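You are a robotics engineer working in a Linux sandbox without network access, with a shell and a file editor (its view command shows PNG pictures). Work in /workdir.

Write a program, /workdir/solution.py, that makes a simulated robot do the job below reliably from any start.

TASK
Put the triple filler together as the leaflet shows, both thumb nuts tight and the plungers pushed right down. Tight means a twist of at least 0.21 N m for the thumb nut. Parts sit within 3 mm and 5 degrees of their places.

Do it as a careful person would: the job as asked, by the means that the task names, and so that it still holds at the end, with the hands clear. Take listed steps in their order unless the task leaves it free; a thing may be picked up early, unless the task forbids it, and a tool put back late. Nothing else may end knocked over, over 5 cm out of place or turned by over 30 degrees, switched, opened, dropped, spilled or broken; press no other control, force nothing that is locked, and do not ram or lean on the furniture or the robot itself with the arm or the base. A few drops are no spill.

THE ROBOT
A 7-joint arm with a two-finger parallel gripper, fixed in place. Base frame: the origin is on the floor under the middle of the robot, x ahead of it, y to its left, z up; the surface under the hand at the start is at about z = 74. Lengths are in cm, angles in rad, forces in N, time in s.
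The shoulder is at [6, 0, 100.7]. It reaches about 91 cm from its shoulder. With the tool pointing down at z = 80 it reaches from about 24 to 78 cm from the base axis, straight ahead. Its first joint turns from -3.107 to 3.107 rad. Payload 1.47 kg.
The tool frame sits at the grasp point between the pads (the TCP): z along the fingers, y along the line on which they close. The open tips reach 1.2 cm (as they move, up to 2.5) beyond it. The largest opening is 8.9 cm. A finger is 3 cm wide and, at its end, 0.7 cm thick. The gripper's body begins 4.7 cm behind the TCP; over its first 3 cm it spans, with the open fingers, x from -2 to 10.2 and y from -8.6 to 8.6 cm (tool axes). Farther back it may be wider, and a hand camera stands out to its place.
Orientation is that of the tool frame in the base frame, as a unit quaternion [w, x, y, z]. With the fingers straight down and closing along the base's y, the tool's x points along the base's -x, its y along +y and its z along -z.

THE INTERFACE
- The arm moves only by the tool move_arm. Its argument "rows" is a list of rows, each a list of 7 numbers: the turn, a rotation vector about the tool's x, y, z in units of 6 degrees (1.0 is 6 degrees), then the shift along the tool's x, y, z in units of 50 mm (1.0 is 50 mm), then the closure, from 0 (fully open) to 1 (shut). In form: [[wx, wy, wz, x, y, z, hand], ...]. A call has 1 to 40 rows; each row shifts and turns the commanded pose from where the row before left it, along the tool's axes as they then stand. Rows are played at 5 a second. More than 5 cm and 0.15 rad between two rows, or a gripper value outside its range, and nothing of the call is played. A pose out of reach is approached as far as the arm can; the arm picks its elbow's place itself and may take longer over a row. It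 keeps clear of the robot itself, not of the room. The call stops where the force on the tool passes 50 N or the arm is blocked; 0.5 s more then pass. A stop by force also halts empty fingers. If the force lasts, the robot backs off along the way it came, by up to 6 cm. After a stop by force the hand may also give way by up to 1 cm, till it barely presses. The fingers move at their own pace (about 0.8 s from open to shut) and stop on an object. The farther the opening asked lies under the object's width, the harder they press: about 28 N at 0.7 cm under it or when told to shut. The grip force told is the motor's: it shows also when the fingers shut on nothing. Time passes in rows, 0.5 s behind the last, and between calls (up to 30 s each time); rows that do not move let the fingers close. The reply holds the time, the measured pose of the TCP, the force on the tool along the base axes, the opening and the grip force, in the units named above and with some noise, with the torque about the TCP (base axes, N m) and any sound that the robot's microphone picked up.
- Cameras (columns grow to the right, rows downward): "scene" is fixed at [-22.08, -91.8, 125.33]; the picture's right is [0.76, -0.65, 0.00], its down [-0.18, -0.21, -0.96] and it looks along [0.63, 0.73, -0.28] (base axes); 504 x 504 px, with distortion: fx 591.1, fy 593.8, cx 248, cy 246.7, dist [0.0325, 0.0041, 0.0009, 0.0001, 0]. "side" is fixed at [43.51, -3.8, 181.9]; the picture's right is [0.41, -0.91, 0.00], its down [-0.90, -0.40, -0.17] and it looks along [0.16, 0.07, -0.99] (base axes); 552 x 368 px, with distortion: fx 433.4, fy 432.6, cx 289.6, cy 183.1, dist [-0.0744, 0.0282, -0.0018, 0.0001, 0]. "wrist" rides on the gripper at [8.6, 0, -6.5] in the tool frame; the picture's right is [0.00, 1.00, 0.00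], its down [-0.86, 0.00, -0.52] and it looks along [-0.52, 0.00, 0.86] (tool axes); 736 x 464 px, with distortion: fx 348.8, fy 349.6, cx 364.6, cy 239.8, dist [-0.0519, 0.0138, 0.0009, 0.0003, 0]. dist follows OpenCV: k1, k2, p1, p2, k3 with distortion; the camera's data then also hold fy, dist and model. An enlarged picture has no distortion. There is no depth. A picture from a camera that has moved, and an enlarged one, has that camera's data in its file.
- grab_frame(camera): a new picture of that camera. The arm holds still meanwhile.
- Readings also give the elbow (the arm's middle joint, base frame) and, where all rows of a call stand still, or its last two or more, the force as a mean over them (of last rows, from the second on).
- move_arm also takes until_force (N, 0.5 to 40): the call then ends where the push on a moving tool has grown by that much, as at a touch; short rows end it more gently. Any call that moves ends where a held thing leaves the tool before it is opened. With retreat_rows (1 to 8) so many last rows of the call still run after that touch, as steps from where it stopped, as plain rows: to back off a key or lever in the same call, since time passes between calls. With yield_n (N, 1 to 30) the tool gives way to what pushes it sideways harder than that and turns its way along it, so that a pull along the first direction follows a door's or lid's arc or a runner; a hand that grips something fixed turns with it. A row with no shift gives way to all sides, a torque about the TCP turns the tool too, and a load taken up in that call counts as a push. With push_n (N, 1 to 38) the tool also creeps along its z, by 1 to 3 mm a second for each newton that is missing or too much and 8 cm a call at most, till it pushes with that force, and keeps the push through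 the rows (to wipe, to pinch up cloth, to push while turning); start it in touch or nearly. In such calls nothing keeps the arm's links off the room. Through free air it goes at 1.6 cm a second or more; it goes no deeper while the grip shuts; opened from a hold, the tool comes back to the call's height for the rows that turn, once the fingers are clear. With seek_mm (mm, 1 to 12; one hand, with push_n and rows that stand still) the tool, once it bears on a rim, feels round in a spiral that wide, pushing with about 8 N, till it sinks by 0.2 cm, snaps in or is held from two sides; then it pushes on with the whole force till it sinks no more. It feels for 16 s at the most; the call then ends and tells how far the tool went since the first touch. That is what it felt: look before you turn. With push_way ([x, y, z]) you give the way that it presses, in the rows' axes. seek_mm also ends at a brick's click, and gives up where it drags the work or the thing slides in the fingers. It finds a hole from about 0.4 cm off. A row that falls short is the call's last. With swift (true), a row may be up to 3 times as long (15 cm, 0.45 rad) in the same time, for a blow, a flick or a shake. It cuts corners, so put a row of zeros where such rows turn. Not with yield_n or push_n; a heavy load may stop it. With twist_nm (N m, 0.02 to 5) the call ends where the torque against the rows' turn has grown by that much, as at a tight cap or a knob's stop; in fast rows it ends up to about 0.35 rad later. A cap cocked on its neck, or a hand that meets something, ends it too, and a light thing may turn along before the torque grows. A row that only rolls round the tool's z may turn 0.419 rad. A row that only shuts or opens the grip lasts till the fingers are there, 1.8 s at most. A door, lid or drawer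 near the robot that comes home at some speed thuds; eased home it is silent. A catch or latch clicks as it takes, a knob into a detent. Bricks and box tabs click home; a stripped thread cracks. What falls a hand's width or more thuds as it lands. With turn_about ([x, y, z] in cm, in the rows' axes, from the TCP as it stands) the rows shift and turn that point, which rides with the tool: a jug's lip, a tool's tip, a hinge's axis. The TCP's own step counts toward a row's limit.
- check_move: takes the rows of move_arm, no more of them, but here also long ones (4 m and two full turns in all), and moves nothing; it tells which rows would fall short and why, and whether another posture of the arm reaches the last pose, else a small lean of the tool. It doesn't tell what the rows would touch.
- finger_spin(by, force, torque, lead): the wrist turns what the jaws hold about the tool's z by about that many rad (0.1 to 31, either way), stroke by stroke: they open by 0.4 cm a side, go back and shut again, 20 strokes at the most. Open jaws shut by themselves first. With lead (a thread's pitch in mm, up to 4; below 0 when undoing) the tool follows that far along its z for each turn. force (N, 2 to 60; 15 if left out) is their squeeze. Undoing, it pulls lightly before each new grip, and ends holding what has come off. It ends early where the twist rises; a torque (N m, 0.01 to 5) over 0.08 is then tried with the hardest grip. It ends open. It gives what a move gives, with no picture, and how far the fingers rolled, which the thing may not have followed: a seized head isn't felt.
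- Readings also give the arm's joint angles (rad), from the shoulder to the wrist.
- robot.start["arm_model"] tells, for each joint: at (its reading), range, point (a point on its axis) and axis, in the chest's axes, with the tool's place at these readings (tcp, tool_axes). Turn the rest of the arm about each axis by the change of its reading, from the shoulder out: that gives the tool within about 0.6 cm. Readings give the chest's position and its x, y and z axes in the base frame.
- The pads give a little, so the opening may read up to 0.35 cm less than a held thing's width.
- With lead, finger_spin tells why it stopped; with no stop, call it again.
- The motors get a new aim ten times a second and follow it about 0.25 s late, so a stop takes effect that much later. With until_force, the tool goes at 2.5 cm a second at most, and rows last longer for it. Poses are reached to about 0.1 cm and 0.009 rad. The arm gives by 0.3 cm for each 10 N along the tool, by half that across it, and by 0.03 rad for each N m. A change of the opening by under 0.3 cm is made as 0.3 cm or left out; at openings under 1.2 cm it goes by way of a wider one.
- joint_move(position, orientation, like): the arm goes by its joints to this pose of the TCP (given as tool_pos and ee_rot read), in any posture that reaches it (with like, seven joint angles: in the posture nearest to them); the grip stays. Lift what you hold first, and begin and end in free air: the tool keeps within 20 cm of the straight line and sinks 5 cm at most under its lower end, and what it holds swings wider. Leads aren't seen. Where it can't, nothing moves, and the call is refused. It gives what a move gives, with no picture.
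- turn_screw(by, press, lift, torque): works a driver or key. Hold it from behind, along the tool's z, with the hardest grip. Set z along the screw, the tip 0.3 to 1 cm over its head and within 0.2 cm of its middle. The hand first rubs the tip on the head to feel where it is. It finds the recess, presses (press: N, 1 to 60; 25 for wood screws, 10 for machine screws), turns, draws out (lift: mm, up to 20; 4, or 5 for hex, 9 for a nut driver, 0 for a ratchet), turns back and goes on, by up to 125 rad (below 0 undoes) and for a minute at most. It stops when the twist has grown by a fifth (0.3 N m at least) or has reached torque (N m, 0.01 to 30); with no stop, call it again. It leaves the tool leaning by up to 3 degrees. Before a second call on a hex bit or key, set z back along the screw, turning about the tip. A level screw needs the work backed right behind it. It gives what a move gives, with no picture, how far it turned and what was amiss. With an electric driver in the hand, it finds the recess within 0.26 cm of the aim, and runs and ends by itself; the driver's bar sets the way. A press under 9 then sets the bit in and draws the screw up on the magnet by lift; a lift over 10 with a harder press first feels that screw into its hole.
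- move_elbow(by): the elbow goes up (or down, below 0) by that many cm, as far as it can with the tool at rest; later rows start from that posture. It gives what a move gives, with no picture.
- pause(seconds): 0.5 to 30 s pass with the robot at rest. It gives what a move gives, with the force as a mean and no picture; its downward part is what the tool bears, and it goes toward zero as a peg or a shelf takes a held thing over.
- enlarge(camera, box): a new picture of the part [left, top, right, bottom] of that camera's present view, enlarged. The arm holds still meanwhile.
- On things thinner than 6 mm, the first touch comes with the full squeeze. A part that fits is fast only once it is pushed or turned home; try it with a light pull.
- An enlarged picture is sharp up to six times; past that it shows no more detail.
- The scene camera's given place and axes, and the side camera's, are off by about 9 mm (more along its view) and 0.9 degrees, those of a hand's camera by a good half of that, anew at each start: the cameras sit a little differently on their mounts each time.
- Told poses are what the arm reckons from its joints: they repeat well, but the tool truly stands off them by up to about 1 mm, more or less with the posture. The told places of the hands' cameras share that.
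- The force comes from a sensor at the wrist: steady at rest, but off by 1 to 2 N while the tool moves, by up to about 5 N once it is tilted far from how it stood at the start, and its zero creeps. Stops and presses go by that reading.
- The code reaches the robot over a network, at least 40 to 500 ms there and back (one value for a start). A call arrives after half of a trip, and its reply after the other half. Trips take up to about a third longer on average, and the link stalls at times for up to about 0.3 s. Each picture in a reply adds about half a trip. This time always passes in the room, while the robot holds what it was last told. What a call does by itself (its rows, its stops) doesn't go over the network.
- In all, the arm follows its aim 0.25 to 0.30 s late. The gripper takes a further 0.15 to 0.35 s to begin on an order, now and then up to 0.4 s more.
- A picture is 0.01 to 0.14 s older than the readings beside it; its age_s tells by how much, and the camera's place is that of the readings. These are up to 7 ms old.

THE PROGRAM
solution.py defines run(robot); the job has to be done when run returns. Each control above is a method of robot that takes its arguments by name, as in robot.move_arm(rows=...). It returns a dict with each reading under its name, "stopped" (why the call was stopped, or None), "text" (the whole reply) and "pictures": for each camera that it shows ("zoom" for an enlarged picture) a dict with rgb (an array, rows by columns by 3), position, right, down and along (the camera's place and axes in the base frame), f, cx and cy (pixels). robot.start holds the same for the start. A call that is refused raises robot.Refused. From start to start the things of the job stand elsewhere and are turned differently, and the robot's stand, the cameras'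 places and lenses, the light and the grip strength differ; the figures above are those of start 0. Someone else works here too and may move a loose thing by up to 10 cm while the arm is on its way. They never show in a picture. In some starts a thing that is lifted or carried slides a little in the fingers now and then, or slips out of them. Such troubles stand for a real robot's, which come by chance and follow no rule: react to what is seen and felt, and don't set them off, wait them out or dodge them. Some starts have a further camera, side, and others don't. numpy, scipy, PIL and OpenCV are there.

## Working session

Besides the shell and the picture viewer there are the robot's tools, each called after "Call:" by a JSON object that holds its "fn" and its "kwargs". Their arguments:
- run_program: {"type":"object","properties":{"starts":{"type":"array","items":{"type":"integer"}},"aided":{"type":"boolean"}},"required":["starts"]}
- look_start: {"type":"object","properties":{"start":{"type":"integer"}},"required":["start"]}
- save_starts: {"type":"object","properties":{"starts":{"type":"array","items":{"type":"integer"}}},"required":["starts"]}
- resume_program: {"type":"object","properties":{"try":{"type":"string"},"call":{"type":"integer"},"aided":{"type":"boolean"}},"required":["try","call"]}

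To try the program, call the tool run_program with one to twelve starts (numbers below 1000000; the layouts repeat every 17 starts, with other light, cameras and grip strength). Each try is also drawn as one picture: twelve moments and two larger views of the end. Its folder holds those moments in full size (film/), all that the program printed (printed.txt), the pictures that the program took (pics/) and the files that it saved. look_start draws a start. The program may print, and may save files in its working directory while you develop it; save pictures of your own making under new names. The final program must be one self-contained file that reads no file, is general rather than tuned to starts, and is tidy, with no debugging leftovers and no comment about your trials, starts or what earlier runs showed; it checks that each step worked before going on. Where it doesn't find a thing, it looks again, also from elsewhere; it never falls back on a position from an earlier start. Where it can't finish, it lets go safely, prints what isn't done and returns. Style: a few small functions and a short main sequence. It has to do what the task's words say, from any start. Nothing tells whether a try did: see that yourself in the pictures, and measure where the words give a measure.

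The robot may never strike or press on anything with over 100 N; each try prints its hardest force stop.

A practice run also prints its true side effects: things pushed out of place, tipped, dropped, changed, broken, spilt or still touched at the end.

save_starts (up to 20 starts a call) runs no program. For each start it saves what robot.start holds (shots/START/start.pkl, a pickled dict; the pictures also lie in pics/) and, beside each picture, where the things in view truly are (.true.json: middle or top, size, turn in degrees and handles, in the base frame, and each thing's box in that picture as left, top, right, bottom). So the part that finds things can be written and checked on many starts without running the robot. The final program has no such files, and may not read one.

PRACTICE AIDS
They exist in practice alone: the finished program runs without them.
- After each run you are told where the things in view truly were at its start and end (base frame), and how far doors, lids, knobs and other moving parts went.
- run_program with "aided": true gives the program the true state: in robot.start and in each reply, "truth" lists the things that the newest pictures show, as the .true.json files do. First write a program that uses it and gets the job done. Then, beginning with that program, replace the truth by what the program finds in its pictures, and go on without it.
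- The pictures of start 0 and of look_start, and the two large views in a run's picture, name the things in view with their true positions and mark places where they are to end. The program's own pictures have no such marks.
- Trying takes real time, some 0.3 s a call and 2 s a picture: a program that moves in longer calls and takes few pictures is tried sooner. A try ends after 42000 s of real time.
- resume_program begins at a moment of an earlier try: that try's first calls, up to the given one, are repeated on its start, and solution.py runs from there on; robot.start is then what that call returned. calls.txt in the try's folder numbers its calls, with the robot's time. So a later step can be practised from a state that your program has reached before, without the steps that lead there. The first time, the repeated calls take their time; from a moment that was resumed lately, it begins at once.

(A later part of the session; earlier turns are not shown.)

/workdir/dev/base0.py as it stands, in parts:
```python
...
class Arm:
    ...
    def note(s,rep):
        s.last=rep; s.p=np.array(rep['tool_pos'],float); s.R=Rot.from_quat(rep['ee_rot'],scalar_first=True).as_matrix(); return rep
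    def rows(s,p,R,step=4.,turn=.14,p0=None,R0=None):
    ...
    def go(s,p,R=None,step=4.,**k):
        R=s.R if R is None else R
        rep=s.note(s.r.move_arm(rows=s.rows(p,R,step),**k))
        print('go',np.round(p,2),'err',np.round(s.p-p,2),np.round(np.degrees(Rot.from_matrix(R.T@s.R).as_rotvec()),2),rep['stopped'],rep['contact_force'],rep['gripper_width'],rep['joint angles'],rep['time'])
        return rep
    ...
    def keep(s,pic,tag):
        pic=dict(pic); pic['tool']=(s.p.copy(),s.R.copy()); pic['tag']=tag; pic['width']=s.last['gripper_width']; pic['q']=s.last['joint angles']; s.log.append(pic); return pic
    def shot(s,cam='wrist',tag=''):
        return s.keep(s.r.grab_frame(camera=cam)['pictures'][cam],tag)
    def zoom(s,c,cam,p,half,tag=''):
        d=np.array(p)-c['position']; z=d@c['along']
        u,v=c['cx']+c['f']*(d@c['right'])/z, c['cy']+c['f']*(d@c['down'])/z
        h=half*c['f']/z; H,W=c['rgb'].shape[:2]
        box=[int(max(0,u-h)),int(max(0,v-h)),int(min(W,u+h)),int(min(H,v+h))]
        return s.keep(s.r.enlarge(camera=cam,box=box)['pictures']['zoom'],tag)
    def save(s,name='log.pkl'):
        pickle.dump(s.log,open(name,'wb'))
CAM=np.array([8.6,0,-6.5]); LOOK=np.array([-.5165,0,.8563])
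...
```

View /workdir/pics/z.png

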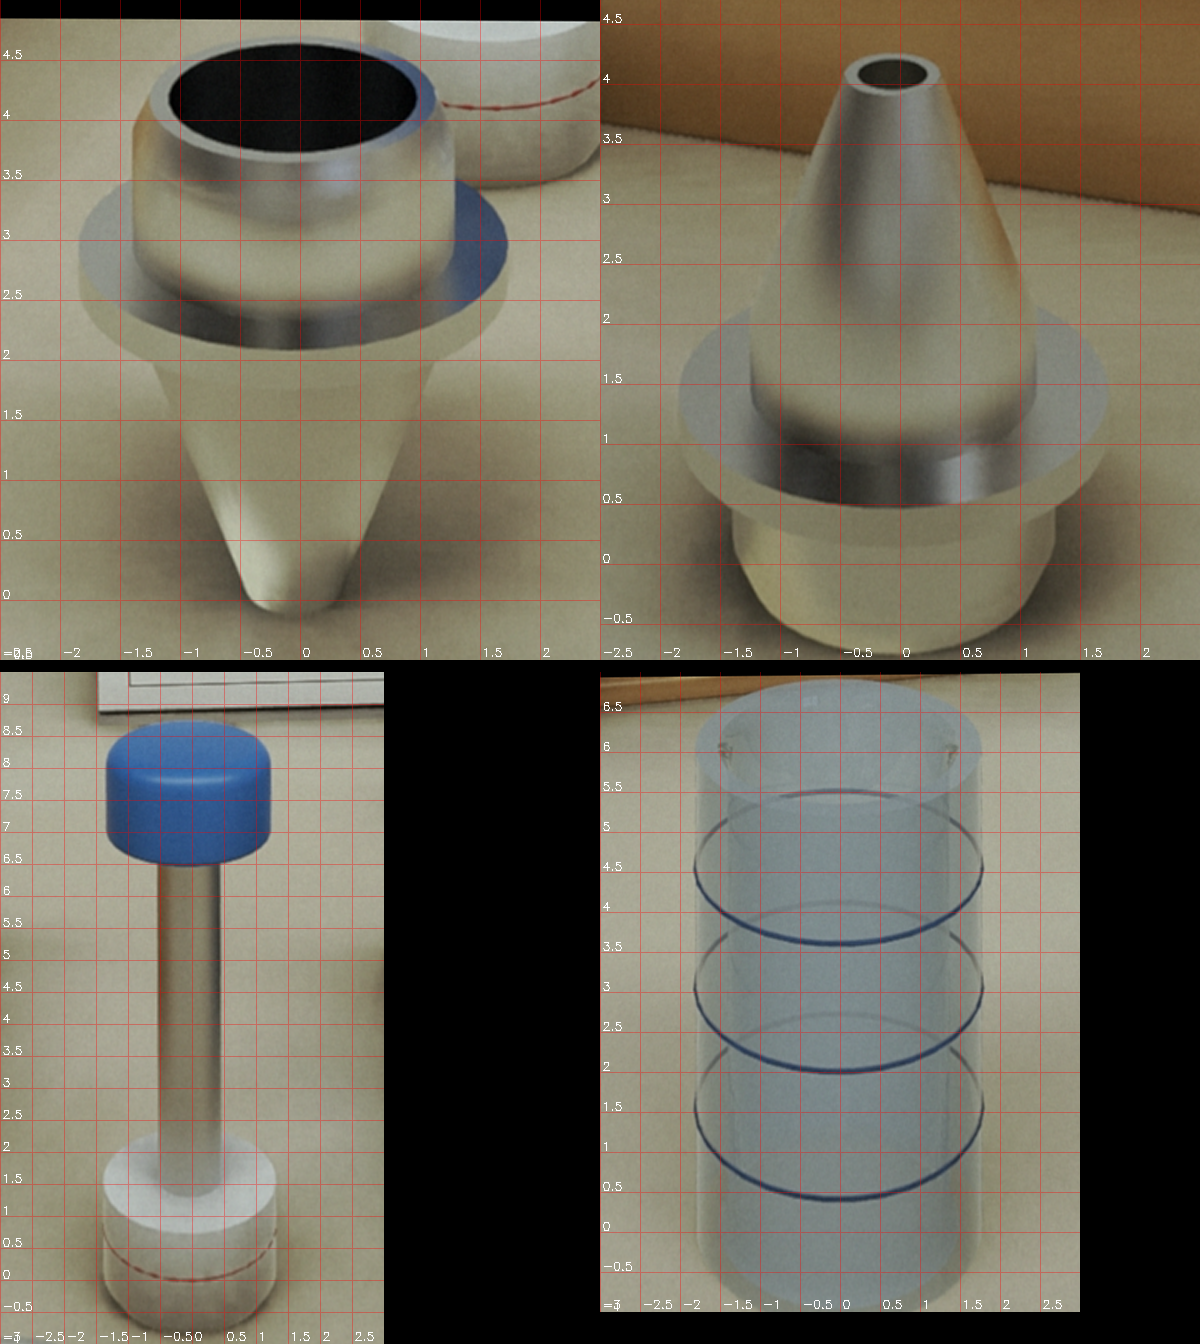

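View /workdir/pics/z2.png

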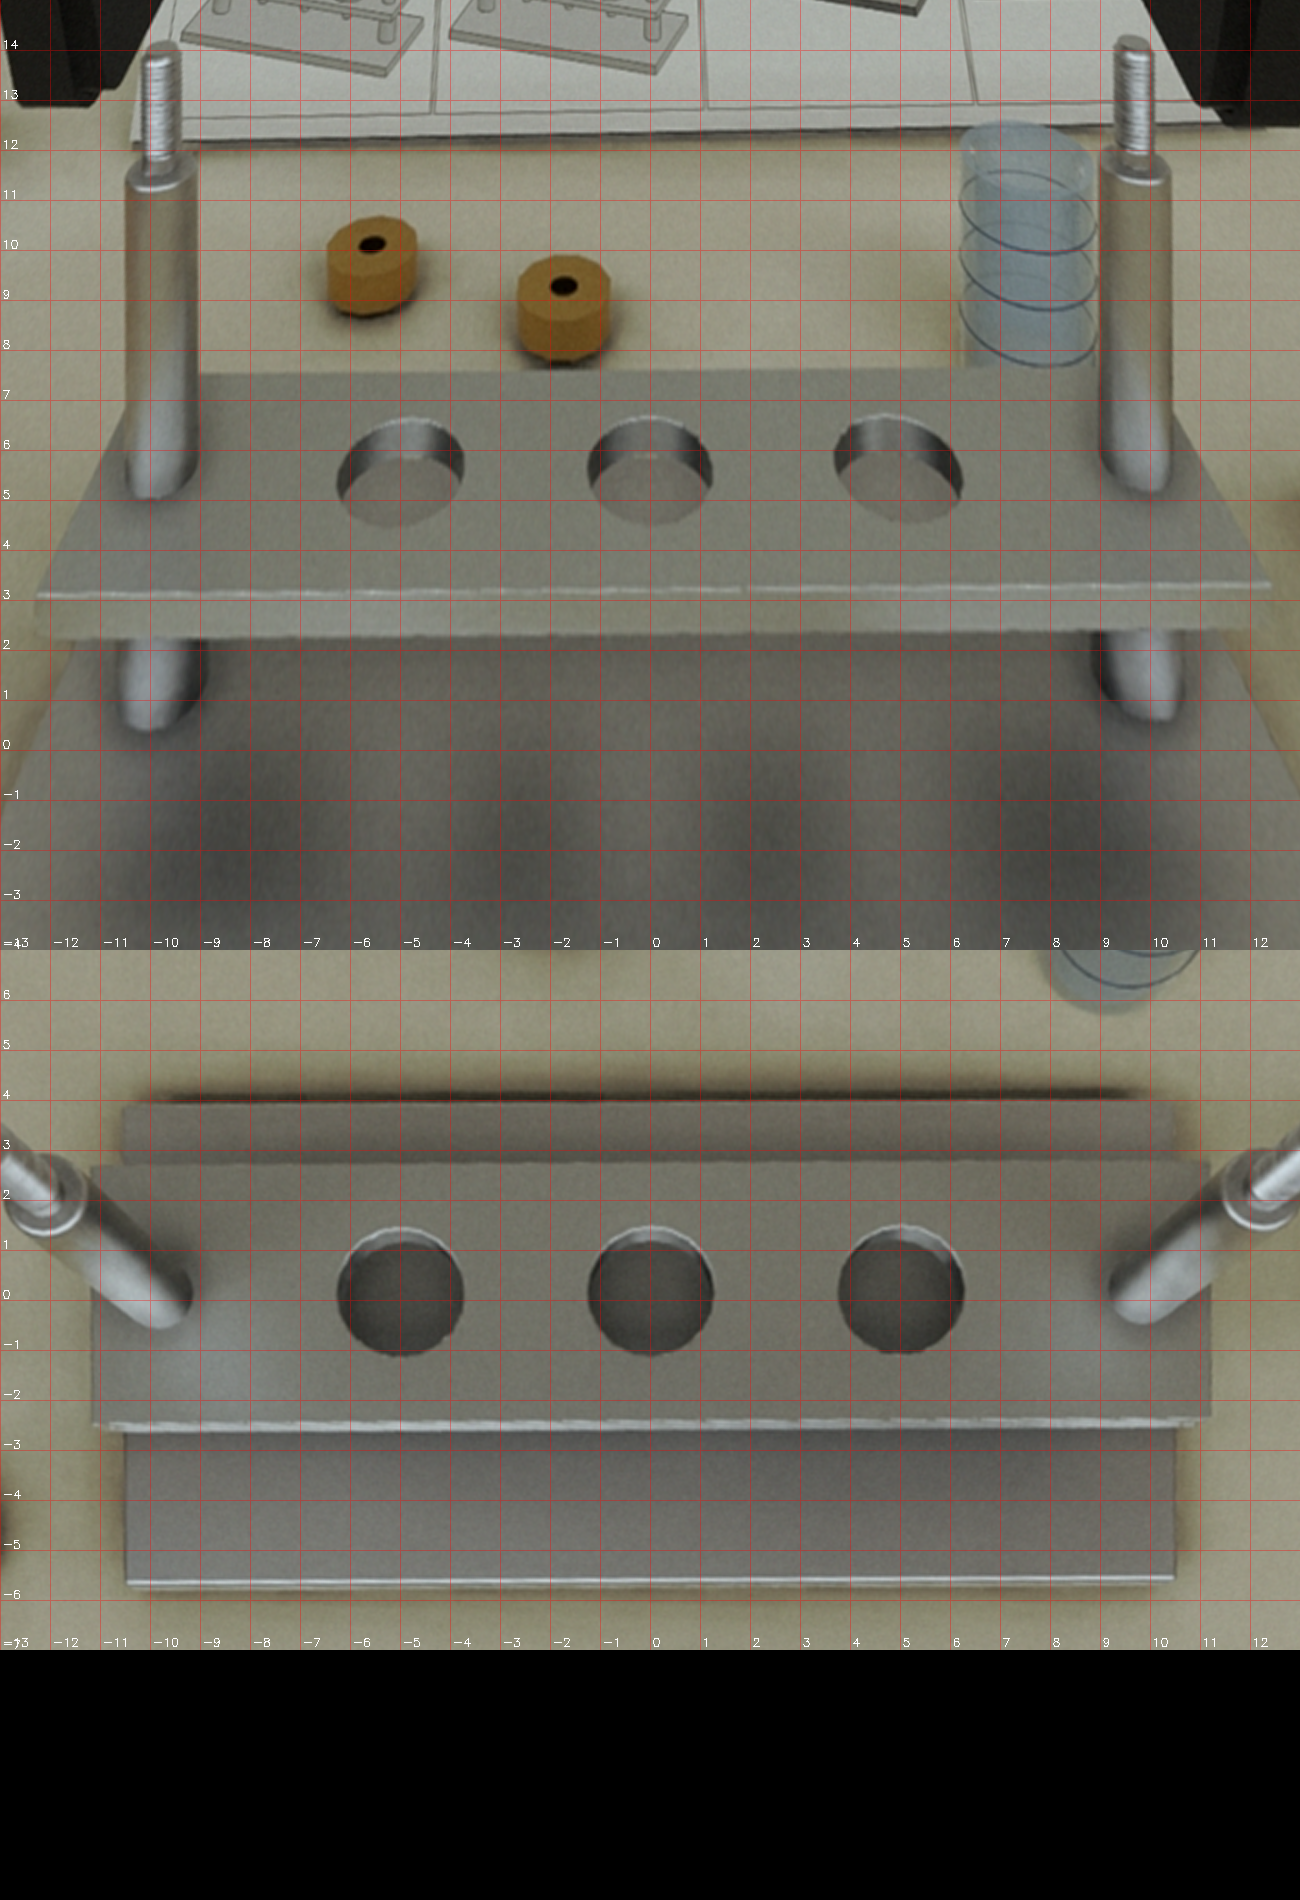

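```bash
cd /workdir && cat >> dev/base0.py <<'EOF'
def aim(yaw=0.,tilt=0.):
    """tool x heads along yaw; fingers lean by tilt toward it"""
    return Rot.from_euler('ZYX',[yaw,-tilt,np.pi]).as_matrix()
def quat(R): return [float(x) for x in Rot.from_matrix(R).as_quat(scalar_first=True)]
EOF
cat dev/base0.py - > solution.py <<'EOF'
def run(robot):
    a=Arm(robot)
    def st(tag): print(tag,a.last['time'],a.p,np.round(np.degrees(Rot.from_matrix(aim().T@a.R).as_rotvec()),2),a.last['joint angles'],a.last['contact_force'])
    r=a.note(robot.joint_move(position=[50,0,105],orientation=quat(aim()),like=[0,0,0,1.7,0,1.4,0])); print(r['text']); st('jm')
    for i in range(2): a.note(robot.pause(seconds=.5)); st('pause')
    for i in range(3): a.note(robot.move_arm(rows=[[0]*7])); st('zero')
    a.go([55,5,100],aim()); st('go')
    for i in range(2): a.note(robot.pause(seconds=.5)); st('pause')
    for i in range(3): a.note(robot.move_arm(rows=[[0]*7])); st('zero')
    for i in range(4): a.go([55,5,100],aim())
    for i in range(6): a.note(robot.move_arm(rows=[[0,0,0,.006,0,0,0]])); st('x+.03')
    for i in range(6): a.note(robot.move_arm(rows=[[0,0,0,-.006,0,0,0]])); st('x-.03')
    for i in range(6): a.note(robot.move_arm(rows=[[0,0,0,0,0,.1,0]])); st('z.5')
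    for i in range(3): a.note(robot.move_arm(rows=[[0,0,0,0,0,-.5,0]])); st('z-2.5')
    for i in range(3): a.note(robot.move_arm(rows=[[0,0,0,0,0,.1,0]]*5,until_force=5)); st('z2.5uf')
    r=robot.enlarge(camera='wrist',box=[0,0,736,464]); print(r['text'],r.keys(),{k:(v.shape if k=='rgb' else v) for k,v in r['pictures']['zoom'].items()})
    a.keep(r['pictures']['zoom'],'full'); r=robot.grab_frame(camera='wrist'); print(r.keys()); a.keep(r['pictures']['wrist'],'w')
    for box in ([-50,-50,200,200],[600,300,800,500],[10.5,10.5,40.2,40.7]):
        try:
            r=robot.enlarge(camera='wrist',box=box); print(r['text'],{k:(v.shape if k=='rgb' else v) for k,v in r['pictures']['zoom'].items()})
        except robot.Refused as e: print('refused',e)
    a.save()
EOF
```

```text
(no output)
```

Call:
{"fn": "run_program", "kwargs": {"starts": [15], "aided": true}}

```text
start 15: the program ran to its end; ended at 41 s after 45 calls; force stops 0; side effects: none; picture: runs/004_start15/film.png
truly, at the start (base frame, cm): filler stand middle [53.8, -11.4, 81.1], turned 180.0 degrees; filler nozzle middle [53.3, 16.7, 76.0], turned -153.0 degrees; filler barrel middle [76.0, -14.8, 77.0], turned 145.0 degrees; filler plunger middle [70.6, 31.4, 78.8], turned -91.0 degrees; filler nozzle middle [76.8, 2.2, 76.0], turned -16.0 degrees; filler barrel middle [60.6, -37.4, 77.0], turned 59.0 degrees; filler plunger middle [46.0, 11.7, 78.2], turned -91.0 degrees; filler nozzle middle [59.2, -0.7, 76.0], turned 21.0 degrees; filler barrel middle [43.7, -32.2, 77.0], turned -112.0 degrees; filler plunger middle [62.3, 9.5, 78.2], turned 15.0 degrees; clamp plate middle [70.3, -36.0, 75.9], turned -97.0 degrees; thumb nut middle [66.4, -1.4, 74.7], turned 80.0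 degrees; thumb nut middle [77.9, -6.0, 74.7], turned -102.0 degrees; plate rest middle [70.3, -36.0, 74.8], turned -97.0 degrees
truly, at the end (base frame, cm): filler stand middle [53.8, -11.4, 81.1], turned 180.0 degrees; filler nozzle middle [53.3, 16.7, 76.0], turned -153.0 degrees; filler barrel middle [76.0, -14.8, 77.0], turned 145.0 degrees; filler plunger middle [70.6, 31.4, 78.8], turned -91.0 degrees; filler nozzle middle [76.8, 2.2, 76.0], turned -16.0 degrees; filler barrel middle [60.6, -37.4, 77.0], turned 59.0 degrees; filler plunger middle [46.0, 11.7, 78.2], turned -91.0 degrees; filler nozzle middle [59.2, -0.7, 76.0], turned 21.0 degrees; filler barrel middle [43.7, -32.2, 77.0], turned -112.0 degrees; filler plunger middle [62.3, 9.5, 78.2], turned 15.0 degrees; clamp plate middle [70.3, -36.0, 75.9], turned -97.0 degrees; thumb nut middle [66.4, -1.4, 74.7], turned 80.0 degrees; thumb nut middle [77.9, -6.0, 74.7], turned -102.0 degrees; filler rack middle [67.0, 25.5, 75.7], turned -91.0 degrees; leaflet middle [95.1, -4.3, 87.3], turned -89.0 degrees
 [ 54.92   5.03 100.06] [-0.11  0.11 -0.23] [0.03, 0.052, 0.075, 1.883, -0.005, 1.204, 0.103] [-0.3, 0.0, -0.2]
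x-.03 27.9 [ 54.92   5.02 100.03] [-0.11  0.11 -0.23] [0.03, 0.052, 0.075, 1.883, -0.005, 1.204, 0.103] [-0.1, 0.0, -0.1]
z.5 28.8 [54.96  5.02 99.56] [-0.11  0.11 -0.23] [0.03, 0.056, 0.075, 1.892, -0.005, 1.192, 0.105] [-0.1, 0.4, 0.1]
z.5 29.6 [54.92  5.04 98.98] [-0.11  0.   -0.23] [0.03, 0.059, 0.075, 1.904, -0.005, 1.178, 0.105] [0.0, 0.2, 0.0]
z.5 30.5 [54.95  5.   98.57] [-0.11  0.11 -0.23] [0.03, 0.063, 0.075, 1.913, -0.007, 1.164, 0.105] [-0.1, 0.0, 0.0]
z.5 31.3 [54.96  5.01 98.09] [-0.11  0.11 -0.23] [0.03, 0.065, 0.075, 1.925, -0.007, 1.15, 0.105] [0.0, 0.1, 0.2]
z.5 32.1 [54.92  5.03 97.51] [-0.11  0.   -0.23] [0.03, 0.068, 0.075, 1.937, -0.007, 1.136, 0.105] [0.0, 0.1, -0.3]
z.5 33.0 [54.97  5.03 97.09] [-0.11  0.11 -0.23] [0.03, 0.072, 0.075, 1.946, -0.007, 1.122, 0.105] [-0.1, 0.0, -0.3]
z-2.5 33.8 [54.92  5.03 99.47] [-0.11  0.   -0.23] [0.03, 0.054, 0.075, 1.895, -0.005, 1.19, 0.103] [-0.3, 0.4, -0.3]
z-2.5 34.7 [ 54.87   5.02 102.02] [-0.11  0.   -0.23] [0.03, 0.045, 0.073, 1.836, -0.005, 1.262, 0.103] [-0.1, 0.3, -0.2]
z-2.5 35.5 [ 54.88   5.01 104.5 ] [-0.11  0.   -0.23] [0.031, 0.04, 0.073, 1.77, -0.003, 1.33, 0.103] [0.0, 0.0, 0.2]
z2.5uf 37.2 [ 54.95   5.01 102.08] [-0.11  0.   -0.23] [0.031, 0.045, 0.073, 1.833, -0.005, 1.262, 0.103] [0.0, 0.1, 0.1]
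z2.5uf 38.8 [54.97  5.01 99.57] [-0.11  0.11 -0.23] [0.031, 0.058, 0.073, 1.892, -0.005, 1.192, 0.103] [0.0, 0.0, 0.1]
z2.5uf 40.4 [54.96  5.03 97.01] [-0.11  0.11 -0.23] [0.031, 0.073, 0.073, 1.946, -0.007, 1.122, 0.105] [0.1, 0.3, 0.0]
0.95 times; it has an f, cx and cy of its own dict_keys(['stopped', 'text', '0.95 times; it has an f, cx and cy of its own', 'truth', 'pictures']) {'position': array([ 63.48,   5.02, 103.48]), 'right': array([ 0.0038, -1.    ,  0.0012]), 'down': array([-0.8561, -0.0026,  0.5168]), 'along': array([-0.5168, -0.0029, -0.8561]), 'f': 330.2, 'cx': 364.9, 'cy': 238.9, 'age_s': 0.038, 'rgb': (461, 736, 3)}
dict_keys(['stopped', 'text', 'taken', 'truth', 'pictures'])
refused -50 is not a number from 0 to 736
refused 800 is not a number from 0 to 736
14.14 times; it has an f, cx and cy of its own {'position': array([ 63.48,   5.02, 103.5 ]), 'right': array([ 0.0037, -1.    ,  0.0011]), 'down': array([-0.8563, -0.0026,  0.5165]), 'along': array([-0.5165, -0.0029, -0.8563]), 'f': 4930.5, 'cx': 5406.9, 'cy': 3410.1, 'age_s': 0.023, 'rgb': (461, 736, 3)}
```

```bash
cd /workdir && cat runs/004*/printed.txt | cut -c1-330
```

```text
time: 3.5
tool_pos: [49.95, 0.01, 104.99]
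ee_rot: [0.001, 1.0, -0.001, -0.001]
contact_force: [0.1, -0.1, -0.5]
ft_torque: [0.02, 0.01, -0.01]
gripper_width: 8.88
grasp_force: 0.0
joint angles: [-0.019, -0.133, 0.019, 1.948, 0.0, 1.328, 0.002]
elbow: [7.3, 0.11, 130.41]
chest position: [-0.02, -0.0, 100.71]
chest axes: [[1.0, 0.0, 0.0], [0.0, 1.0, 0.0], [0.0, 0.0, 1.0]]
jm 3.5 [4.9950e+01 1.0000e-02 1.0499e+02] [-0.11 -0.11  0.11] [-0.019, -0.133, 0.019, 1.948, 0.0, 1.328, 0.002] [0.1, -0.1, -0.5]
pause 4.6 [ 4.9970e+01 -1.0000e-02  1.0499e+02] [-0.11 -0.11  0.23] [-0.019, -0.133, 0.019, 1.948, 0.002, 1.328, 0.002] [0.2, -0.1, 0.0]
pause 5.7 [ 4.9970e+01 -1.0000e-02  1.0499e+02] [-0.11 -0.11  0.23] [-0.019, -0.133, 0.019, 1.948, 0.002, 1.328, 0.002] [0.1, -0.2, 0.0]
zero 6.6 [ 4.9970e+01 -1.0000e-02  1.0499e+02] [-0.11 -0.11  0.23] [-0.019, -0.133, 0.019, 1.948, 0.002, 1.328, 0.002] [0.1, -0.1, -0.1]
zero 7.4 [ 4.9970e+01 -1.0000e-02  1.0499e+02] [-0.11 -0.11  0.23] [-0.019, -0.133, 0.019, 1.948, 0.002, 1.328, 0.002] [0.1, 0.1, -0.2]
zero 8.2 [ 4.9970e+01 -1.0000e-02  1.0499e+02] [-0.11 -0.11  0.23] [-0.019, -0.133, 0.019, 1.948, 0.002, 1.328, 0.002] [0.0, 0.0, -0.1]
go [ 55   5 100] err [0.08 0.03 0.05] [-0.11  0.   -0.23] None [0.0, 0.2, 0.2] 8.88 [0.03, 0.059, 0.075, 1.874, -0.007, 1.208, 0.105] 9.5
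go 9.5 [ 55.08   5.03 100.05] [-0.11  0.   -0.23] [0.03, 0.059, 0.075, 1.874, -0.007, 1.208, 0.105] [0.0, 0.2, 0.2]
pause 10.6 [ 55.06   5.04 100.  ] [-0.11  0.11 -0.23] [0.03, 0.058, 0.075, 1.878, -0.005, 1.204, 0.103] [0.1, 0.2, -0.1]
pause 11.8 [ 55.03   5.04 100.  ] [-0.11  0.11 -0.23] [0.03, 0.058, 0.075, 1.878, -0.005, 1.204, 0.103] [0.1, 0.1, 0.0]
zero 12.6 [ 55.03   5.04 100.  ] [-0.11  0.11 -0.23] [0.03, 0.058, 0.075, 1.878, -0.005, 1.204, 0.103] [0.1, 0.1, 0.1]
zero 13.4 [ 55.03   5.04 100.  ] [-0.11  0.11 -0.23] [0.03, 0.058, 0.075, 1.878, -0.005, 1.204, 0.103] [0.0, 0.2, 0.2]
zero 14.3 [ 55.03   5.04 100.  ] [-0.11  0.11 -0.23] [0.03, 0.058, 0.075, 1.878, -0.005, 1.204, 0.103] [0.0, 0.1, -0.1]
go [ 55   5 100] err [0.03 0.04 0.  ] [-0.11  0.11 -0.23] None [0.1, 0.3, 0.0] 8.88 [0.03, 0.058, 0.075, 1.878, -0.005, 1.204, 0.103] 15.1
go [ 55   5 100] err [-0.05 -0.06  0.  ] [ 0.34 -0.11  0.34] None [0.1, 0.3, -0.1] 8.88 [0.026, 0.056, 0.072, 1.88, 0.003, 1.208, 0.103] 16.0
go [ 55   5 100] err [ 0.06  0.01 -0.02] [-0.11  0.11 -0.23] None [0.3, -0.4, 0.0] 8.88 [0.03, 0.058, 0.075, 1.878, -0.005, 1.206, 0.103] 16.8
go [ 55   5 100] err [-0.1   0.06  0.06] [-0.11  0.11 -0.23] None [0.0, 0.2, -0.1] 8.88 [0.03, 0.052, 0.075, 1.883, -0.005, 1.204, 0.105] 17.8
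x+.03 18.7 [ 54.91   5.03 100.06] [-0.11  0.11 -0.23] [0.03, 0.054, 0.075, 1.881, -0.005, 1.206, 0.103] [0.0, 0.2, -0.3]
x+.03 19.5 [ 54.91   5.03 100.06] [-0.11  0.11 -0.23] [0.03, 0.054, 0.075, 1.881, -0.005, 1.206, 0.103] [0.0, 0.3, -0.3]
x+.03 20.4 [ 55.03   5.07 100.05] [-0.11  0.11 -0.23] [0.03, 0.058, 0.075, 1.878, -0.005, 1.206, 0.105] [0.0, 0.2, -0.1]
x+.03 21.2 [ 55.04   4.96 100.04] [-0.11  0.11 -0.11] [0.03, 0.058, 0.073, 1.878, -0.005, 1.206, 0.103] [0.0, 0.1, -0.1]
x+.03 22.0 [ 55.04   4.98 100.04] [-0.11  0.11 -0.23] [0.03, 0.058, 0.073, 1.878, -0.005, 1.206, 0.103] [0.0, 0.3, -0.1]
x+.03 22.9 [ 55.15   5.01 100.03] [-0.11  0.11 -0.23] [0.03, 0.061, 0.075, 1.873, -0.005, 1.206, 0.103] [-0.1, 0.2, -0.2]
x-.03 23.7 [ 55.15   5.01 100.04] [-0.11  0.11 -0.23] [0.03, 0.061, 0.075, 1.874, -0.005, 1.206, 0.103] [-0.1, 0.2, 0.1]
x-.03 24.6 [ 55.05   4.95 100.04] [-0.11  0.11 -0.23] [0.03, 0.058, 0.073, 1.878, -0.005, 1.206, 0.103] [-0.1, 0.1, -0.1]
x-.03 25.4 [ 55.05   4.95 100.02] [-0.11  0.11 -0.23] [0.03, 0.058, 0.073, 1.878, -0.005, 1.206, 0.103] [-0.3, -0.3, -0.3]
x-.03 26.2 [ 55.05   4.95 100.03] [-0.11  0.11 -0.23] [0.03, 0.058, 0.073, 1.878, -0.005, 1.206, 0.103] [-0.3, 0.0, -0.2]
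x-.03 27.1 [ 54.92   5.03 100.06] [-0.11  0.11 -0.23] [0.03, 0.052, 0.075, 1.883, -0.005, 1.204, 0.103] [-0.3, 0.0, -0.2]
x-.03 27.9 [ 54.92   5.02 100.03] [-0.11  0.11 -0.23] [0.03, 0.052, 0.075, 1.883, -0.005, 1.204, 0.103] [-0.1, 0.0, -0.1]
z.5 28.8 [54.96  5.02 99.56] [-0.11  0.11 -0.23] [0.03, 0.056, 0.075, 1.892, -0.005, 1.192, 0.105] [-0.1, 0.4, 0.1]
z.5 29.6 [54.92  5.04 98.98] [-0.11  0.   -0.23] [0.03, 0.059, 0.075, 1.904, -0.005, 1.178, 0.105] [0.0, 0.2, 0.0]
z.5 30.5 [54.95  5.   98.57] [-0.11  0.11 -0.23] [0.03, 0.063, 0.075, 1.913, -0.007, 1.164, 0.105] [-0.1, 0.0, 0.0]
z.5 31.3 [54.96  5.01 98.09] [-0.11  0.11 -0.23] [0.03, 0.065, 0.075, 1.925, -0.007, 1.15, 0.105] [0.0, 0.1, 0.2]
z.5 32.1 [54.92  5.03 97.51] [-0.11  0.   -0.23] [0.03, 0.068, 0.075, 1.937, -0.007, 1.136, 0.105] [0.0, 0.1, -0.3]
z.5 33.0 [54.97  5.03 97.09] [-0.11  0.11 -0.23] [0.03, 0.072, 0.075, 1.946, -0.007, 1.122, 0.105] [-0.1, 0.0, -0.3]
z-2.5 33.8 [54.92  5.03 99.47] [-0.11  0.   -0.23] [0.03, 0.054, 0.075, 1.895, -0.005, 1.19, 0.103] [-0.3, 0.4, -0.3]
z-2.5 34.7 [ 54.87   5.02 102.02] [-0.11  0.   -0.23] [0.03, 0.045, 0.073, 1.836, -0.005, 1.262, 0.103] [-0.1, 0.3, -0.2]
z-2.5 35.5 [ 54.88   5.01 104.5 ] [-0.11  0.   -0.23] [0.031, 0.04, 0.073, 1.77, -0.003, 1.33, 0.103] [0.0, 0.0, 0.2]
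z2.5uf 37.2 [ 54.95   5.01 102.08] [-0.11  0.   -0.23] [0.031, 0.045, 0.073, 1.833, -0.005, 1.262, 0.103] [0.0, 0.1, 0.1]
z2.5uf 38.8 [54.97  5.01 99.57] [-0.11  0.11 -0.23] [0.031, 0.058, 0.073, 1.892, -0.005, 1.192, 0.103] [0.0, 0.0, 0.1]
z2.5uf 40.4 [54.96  5.03 97.01] [-0.11  0.11 -0.23] [0.031, 0.073, 0.073, 1.946, -0.007, 1.122, 0.105] [0.1, 0.3, 0.0]
0.95 times; it has an f, cx and cy of its own dict_keys(['stopped', 'text', '0.95 times; it has an f, cx and cy of its own', 'truth', 'pictures']) {'position': array([ 63.48,   5.02, 103.48]), 'right': array([ 0.0038, -1.    ,  0.0012]), 'down': array([-0.8561, -0.0026,  0.5168]), 'along': array([-0.5168, -0.0029, -0.8561]), 'f'
dict_keys(['stopped', 'text', 'taken', 'truth', 'pictures'])
refused -50 is not a number from 0 to 736
refused 800 is not a number from 0 to 736
14.14 times; it has an f, cx and cy of its own {'position': array([ 63.48,   5.02, 103.5 ]), 'right': array([ 0.0037, -1.    ,  0.0011]), 'down': array([-0.8563, -0.0026,  0.5165]), 'along': array([-0.5165, -0.0029, -0.8563]), 'f': 4930.5, 'cx': 5406.9, 'cy': 3410.1, 'age_s': 0.023, 'rgb': (461, 736, 3)}
```

```bash
cd /workdir && cat >> dev/base0.py <<'EOF'
class Arm2(Arm):
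    def __init__(s,robot):
        Arm.__init__(s,robot); s.sync(); s.T={}
    def sync(s): s.cp,s.cR=s.p.copy(),s.R.copy()
    def say(s,tag):
        r=s.last; extra=[l for l in r['text'].split('\n') if l.split(':')[0] not in ('time','tool_pos','ee_rot','contact_force','ft_torque','gripper_width','grasp_force','joint angles','elbow','chest position','chest axes',"joints allow a turn about the tool's z of")]
        print(tag,r['time'],s.p,'F',r['contact_force'],'T',r['ft_torque'],'w',r['gripper_width'],r['grasp_force'],r['stopped'],extra)
    def go(s,p,R=None,step=4.,tag='go',**k):
        R=s.cR if R is None else R
        rep=s.note(s.r.move_arm(rows=s.rows(p,R,step,p0=s.cp,R0=s.cR),**k))
        s.say(tag+' %s'%np.round(s.p-p,2))
        if rep['stopped']: s.sync()
        else: s.cp,s.cR=np.array(p,float),R
        return rep
    def jm(s,p,R,like=[0,0,0,1.7,0,1.4,0]):
        s.note(s.r.joint_move(position=list(map(float,p)),orientation=quat(R),like=like)); s.cp,s.cR=np.array(p,float),R; s.say('jm')
    def dz(s,d,**k): return s.go(s.cp+[0,0,d],**k)
    def jaw(s,w):
        Arm.jaw(s,w); s.say('jaw %g'%w)
    def push(s,n=3,**k):
        s.note(s.r.move_arm(rows=[[0]*6+[s.grip]]*n,**k)); s.say('push %s'%k); s.sync()
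    def wz(s,p,half,tag=''):
        d=s.R.T@(np.array(p)-s.p)-CAM; z=d@LOOK
        u=364.6+349*d[1]/z; v=239.8+349*(d@[-.8563,0,-.5165])/z; h=half*349/z
        box=[max(0,u-h),max(0,v-h),min(736,u+h),min(464,v+h)]
        r=s.r.enlarge(camera='wrist',box=list(map(float,box))); c=s.keep(r['pictures']['zoom'],tag); c['truth']=r.get('truth'); return c
    def truth(s,name=None,near=None,cam='side'):
        r=s.r.grab_frame(camera=cam); T=[t for t in r['truth'] if name is None or name in t['name']]
        if near is not None: T=sorted(T,key=lambda t:np.linalg.norm(np.array(t['centre'])-near))[:1]
        for t in T: print('   TRUE',t['name'],t['centre'],t['yaw'],t['tilt'],t['foot_top_z'])
        return T
EOF
cat dev/base0.py - > solution.py <<'EOF'
def run(robot):
    a=Arm2(robot); A=np.array; Z=A([0,0,1.])
    T=robot.start['truth']; sc=robot.start['pictures']['scene']
    get=lambda n:[A(t['centre'][:2]+[t['foot_top_z'][0]]) for t in T if n in t['name']]
    S=get('stand')[0]
    a.jm([50,0,105],aim())
    def pick(foot,h,R,w,bite):
        """h: height of grip point over foot; bite: tool z of the grip point"""
        p=foot+h*Z-bite*R[:,2]
        a.go([p[0],p[1],97],R); a.jaw(w+1.6); a.go(p+5*Z); a.wz(foot+h*Z/2,5,'pre'); a.go(p,step=1,until_force=6); a.jaw(w-.7); a.dz(3,step=1); a.wz(foot+3*Z+h*Z/2,5,'held'); a.go([p[0],p[1],100])
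        a.truth(near=a.p,cam='wrist')
        return p-foot
    R=aim(.45)
    for i,foot in enumerate(get('nozzle')):
        off=pick(foot,2.75,R,3.6,2.0) if i!=1 else pick(foot,3.4,R,2.7,2.15)
        seat=S+[5*(i-1),0,2.8]
        a.go([*(seat+off)[:2],100]); a.go(seat+off+4*Z); a.wz(seat+4*Z,5,'over'); a.go(seat+off+[.1*i,0,-.2],step=.3,until_force=4); a.jaw(4.6); a.dz(4); a.wz(seat+2*Z,5,'set'); a.dz(12); a.truth('nozzle',seat,'wrist')
    R=aim()
    for i,foot in enumerate(get('barrel')):
        off=pick(foot,4.5,R,3.6,1.)
        seat=S+[5*(i-1),0,5.7]
        a.go([*(seat+off)[:2],100]); a.go(seat+off+3*Z); a.wz(seat+4*Z,5,'over'); a.go(seat+off+[.1*i,0,2]); a.go(seat+off+[.1*i,0,-.3],step=.3,until_force=8); a.truth('barrel',seat,'wrist'); a.push(push_n=15); a.jaw(5); a.dz(5); a.wz(seat+3*Z,5,'set'); a.dz(9); a.truth('barrel',seat,'wrist')
    a.zoom(sc,'scene',S+8*Z,13,'sc')
    foot=get('clamp')[0]; yaw=np.radians([t['yaw'] for t in T if 'clamp' in t['name']][0])
    R=aim(yaw,.3); off=pick(foot,.3,R,4.4,1.2)
    R2=aim(0,.3); off=R2@R.T@off; seat=S+11.7*Z
    a.go([*(seat+off)[:2],100],R2); a.go(seat+off+3.5*Z); a.shot(tag='over'); a.zoom(sc,'scene',S+8*Z,13,'sc'); a.truth('clamp',cam='wrist')
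    a.go(seat+off-.2*Z,step=.3,until_force=4); a.zoom(sc,'scene',S+8*Z,13,'sc')
    a.save()
EOF
```

```text
(no output)
```

Call:
{"fn": "run_program", "kwargs": {"starts": [15], "aided": true}}

```text
start 15: the program ran to its end; ended at 175 s after 142 calls; force stops 1, the hardest at 66 N; side effects: tf barrel1 is still touched; picture: runs/005_start15/film.png
truly, at the start (base frame, cm): filler stand middle [53.8, -11.4, 81.1], turned 180.0 degrees; filler nozzle middle [53.3, 16.7, 76.0], turned -153.0 degrees; filler barrel middle [76.0, -14.8, 77.0], turned 145.0 degrees; filler plunger middle [70.6, 31.4, 78.8], turned -91.0 degrees; filler nozzle middle [76.8, 2.2, 76.0], turned -16.0 degrees; filler barrel middle [60.6, -37.4, 77.0], turned 59.0 degrees; filler plunger middle [46.0, 11.7, 78.2], turned -91.0 degrees; filler nozzle middle [59.2, -0.7, 76.0], turned 21.0 degrees; filler barrel middle [43.7, -32.2, 77.0], turned -112.0 degrees; filler plunger middle [62.3, 9.5, 78.2], turned 15.0 degrees; clamp plate middle [70.3, -36.0, 75.9], turned -97.0 degrees; thumb nut middle [66.4, -1.4, 74.7], turned 80.0 degrees; thumb nut middle [77.9, -6.0, 74.7], turned -102.0 degrees; plate rest middle [70.3, -36.0, 74.8], turned -97.0 degrees
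truly, at the end (base frame, cm): filler stand middle [53.8, -11.4, 81.1], turned 180.0 degrees; filler nozzle middle [48.9, -11.4, 79.0], turned -152.0 degrees; filler barrel middle [76.2, -14.4, 77.0], turned 142.0 degrees; filler plunger middle [70.6, 31.4, 78.8], turned -91.0 degrees; filler nozzle middle [76.8, 2.3, 76.0], turned -28.0 degrees; filler barrel middle [54.3, -11.6, 82.6], turned 30.0 degrees; filler plunger middle [46.0, 11.7, 78.2], turned -91.0 degrees; filler nozzle middle [59.5, -11.9, 80.6], turned 45.0 degrees; filler barrel middle [59.5, -11.4, 84.5], turned -103.0 degrees; filler plunger middle [62.3, 9.5, 78.2], turned 15.0 degrees; clamp plate middle [69.5, -36.2, 75.9], turned -92.0 degrees; thumb nut middle [66.4, -1.4, 74.7], turned 80.0 degrees; thumb nut middle [77.9, -6.0, 74.7], turned -102.0 degrees; plate rest middle [70.3, -36.0, 74.8], turned -97.0 degrees; filler rack middle [67.0, 25.5, 75.7], turned -91.0 degrees; leaflet middle [95.1, -4.3, 87.3], turned -89.0 degrees
, 87.8]
go [-0.79  1.49 -0.92] 159.2 [ 69.55 -34.16  96.08] F [-0.5, 0.5, 0.4] T [-0.06, -0.07, 0.02] w 4.99 0.1 None ['out of reach, approached as far as the arm can: row 13 (row 13: the arm is stretched; short by 1.6 cm and 0.105 rad)', 'stops so far: 1, the hardest at 66 N']
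jaw 6 160.5 [ 69.53 -34.16  96.11] F [-0.3, 0.1, 0.3] T [0.01, -0.05, 0.01] w 5.95 0.0 None ['mean force: [-0.23, 0.13, 0.11]', 'stops so far: 1, the hardest at 66 N']
go [-1.24  1.79 -0.96] 162.2 [ 69.1  -33.86  81.09] F [-0.4, 0.0, -0.3] T [0.0, -0.06, 0.02] w 5.95 0.1 None ['stops so far: 1, the hardest at 66 N']
go [-1.1   1.79  1.53] 164.6 [ 69.24 -33.86  78.58] F [-0.9, 0.2, 1.6] T [0.02, -0.08, 0.01] w 6.0 0.0 stopped in row 4: the force on the tool changed by as much as was asked; the commanded pose now lies on the row's line, as far along as the tool got ['stops so far: 1, the hardest at 66 N', "stopped in row 4: the force on the tool changed by as much as was asked; the commanded pose now lies on the row's line, as far along as the tool got"]
jaw 3.7 165.9 [ 69.24 -33.85  78.95] F [0.0, 0.6, 3.7] T [0.0, -0.15, 0.02] w 3.72 1.2 None ['mean force: [-0.31, 0.43, 3.0]', 'stops so far: 1, the hardest at 66 N']
go [-0.08  0.03 -0.02] 167.1 [ 69.16 -33.83  81.56] F [-0.2, 0.2, -0.1] T [-0.03, -0.03, 0.0] w 3.67 0.0 None ['stops so far: 1, the hardest at 66 N']
go [-0.56  0.63 -5.84] 168.8 [ 69.78 -35.02  94.16] F [-0.2, -0.1, 0.0] T [0.02, -0.03, 0.0] w 3.67 0.0 None ['out of reach, approached as far as the arm can: row 4 (row 4: the arm is stretched; short by 2.2 cm and 0.0 rad)', 'stops so far: 1, the hardest at 66 N']
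   TRUE clamp plate [69.5, -36.2, 75.9] -92.0 0 [75.6, 76.2]
go [-0.63  0.67 -5.92] 172.1 [ 52.82 -10.73  94.08] F [-0.4, 0.4, -0.1] T [-0.04, -0.06, -0.02] w 3.67 0.0 None ['stops so far: 1, the hardest at 66 N']
go [ 0.26 -0.04 -3.66] 173.3 [ 53.71 -11.44  86.99] F [1.0, -5.2, 30.1] T [-0.02, -0.05, 0.13] w 4.85 24.3 None ['stops so far: 1, the hardest at 66 N']
   TRUE clamp plate [69.5, -36.2, 75.9] -92.0 0 [75.6, 76.2]
go [-0.03  0.16 -0.58] 174.7 [ 53.42 -11.24  86.37] F [-1.1, 0.3, 3.0] T [0.0, -0.02, -0.02] w 3.96 0.2 stopped in row 1: the force on the tool changed by as much as was asked; the commanded pose now lies on the row's line, as far along as the tool got ['stops so far: 1, the hardest at 66 N', "stopped in row 1: the force on the tool changed by as much as was asked; the commanded pose now lies on the row's line, as far along as the tool got"]
```

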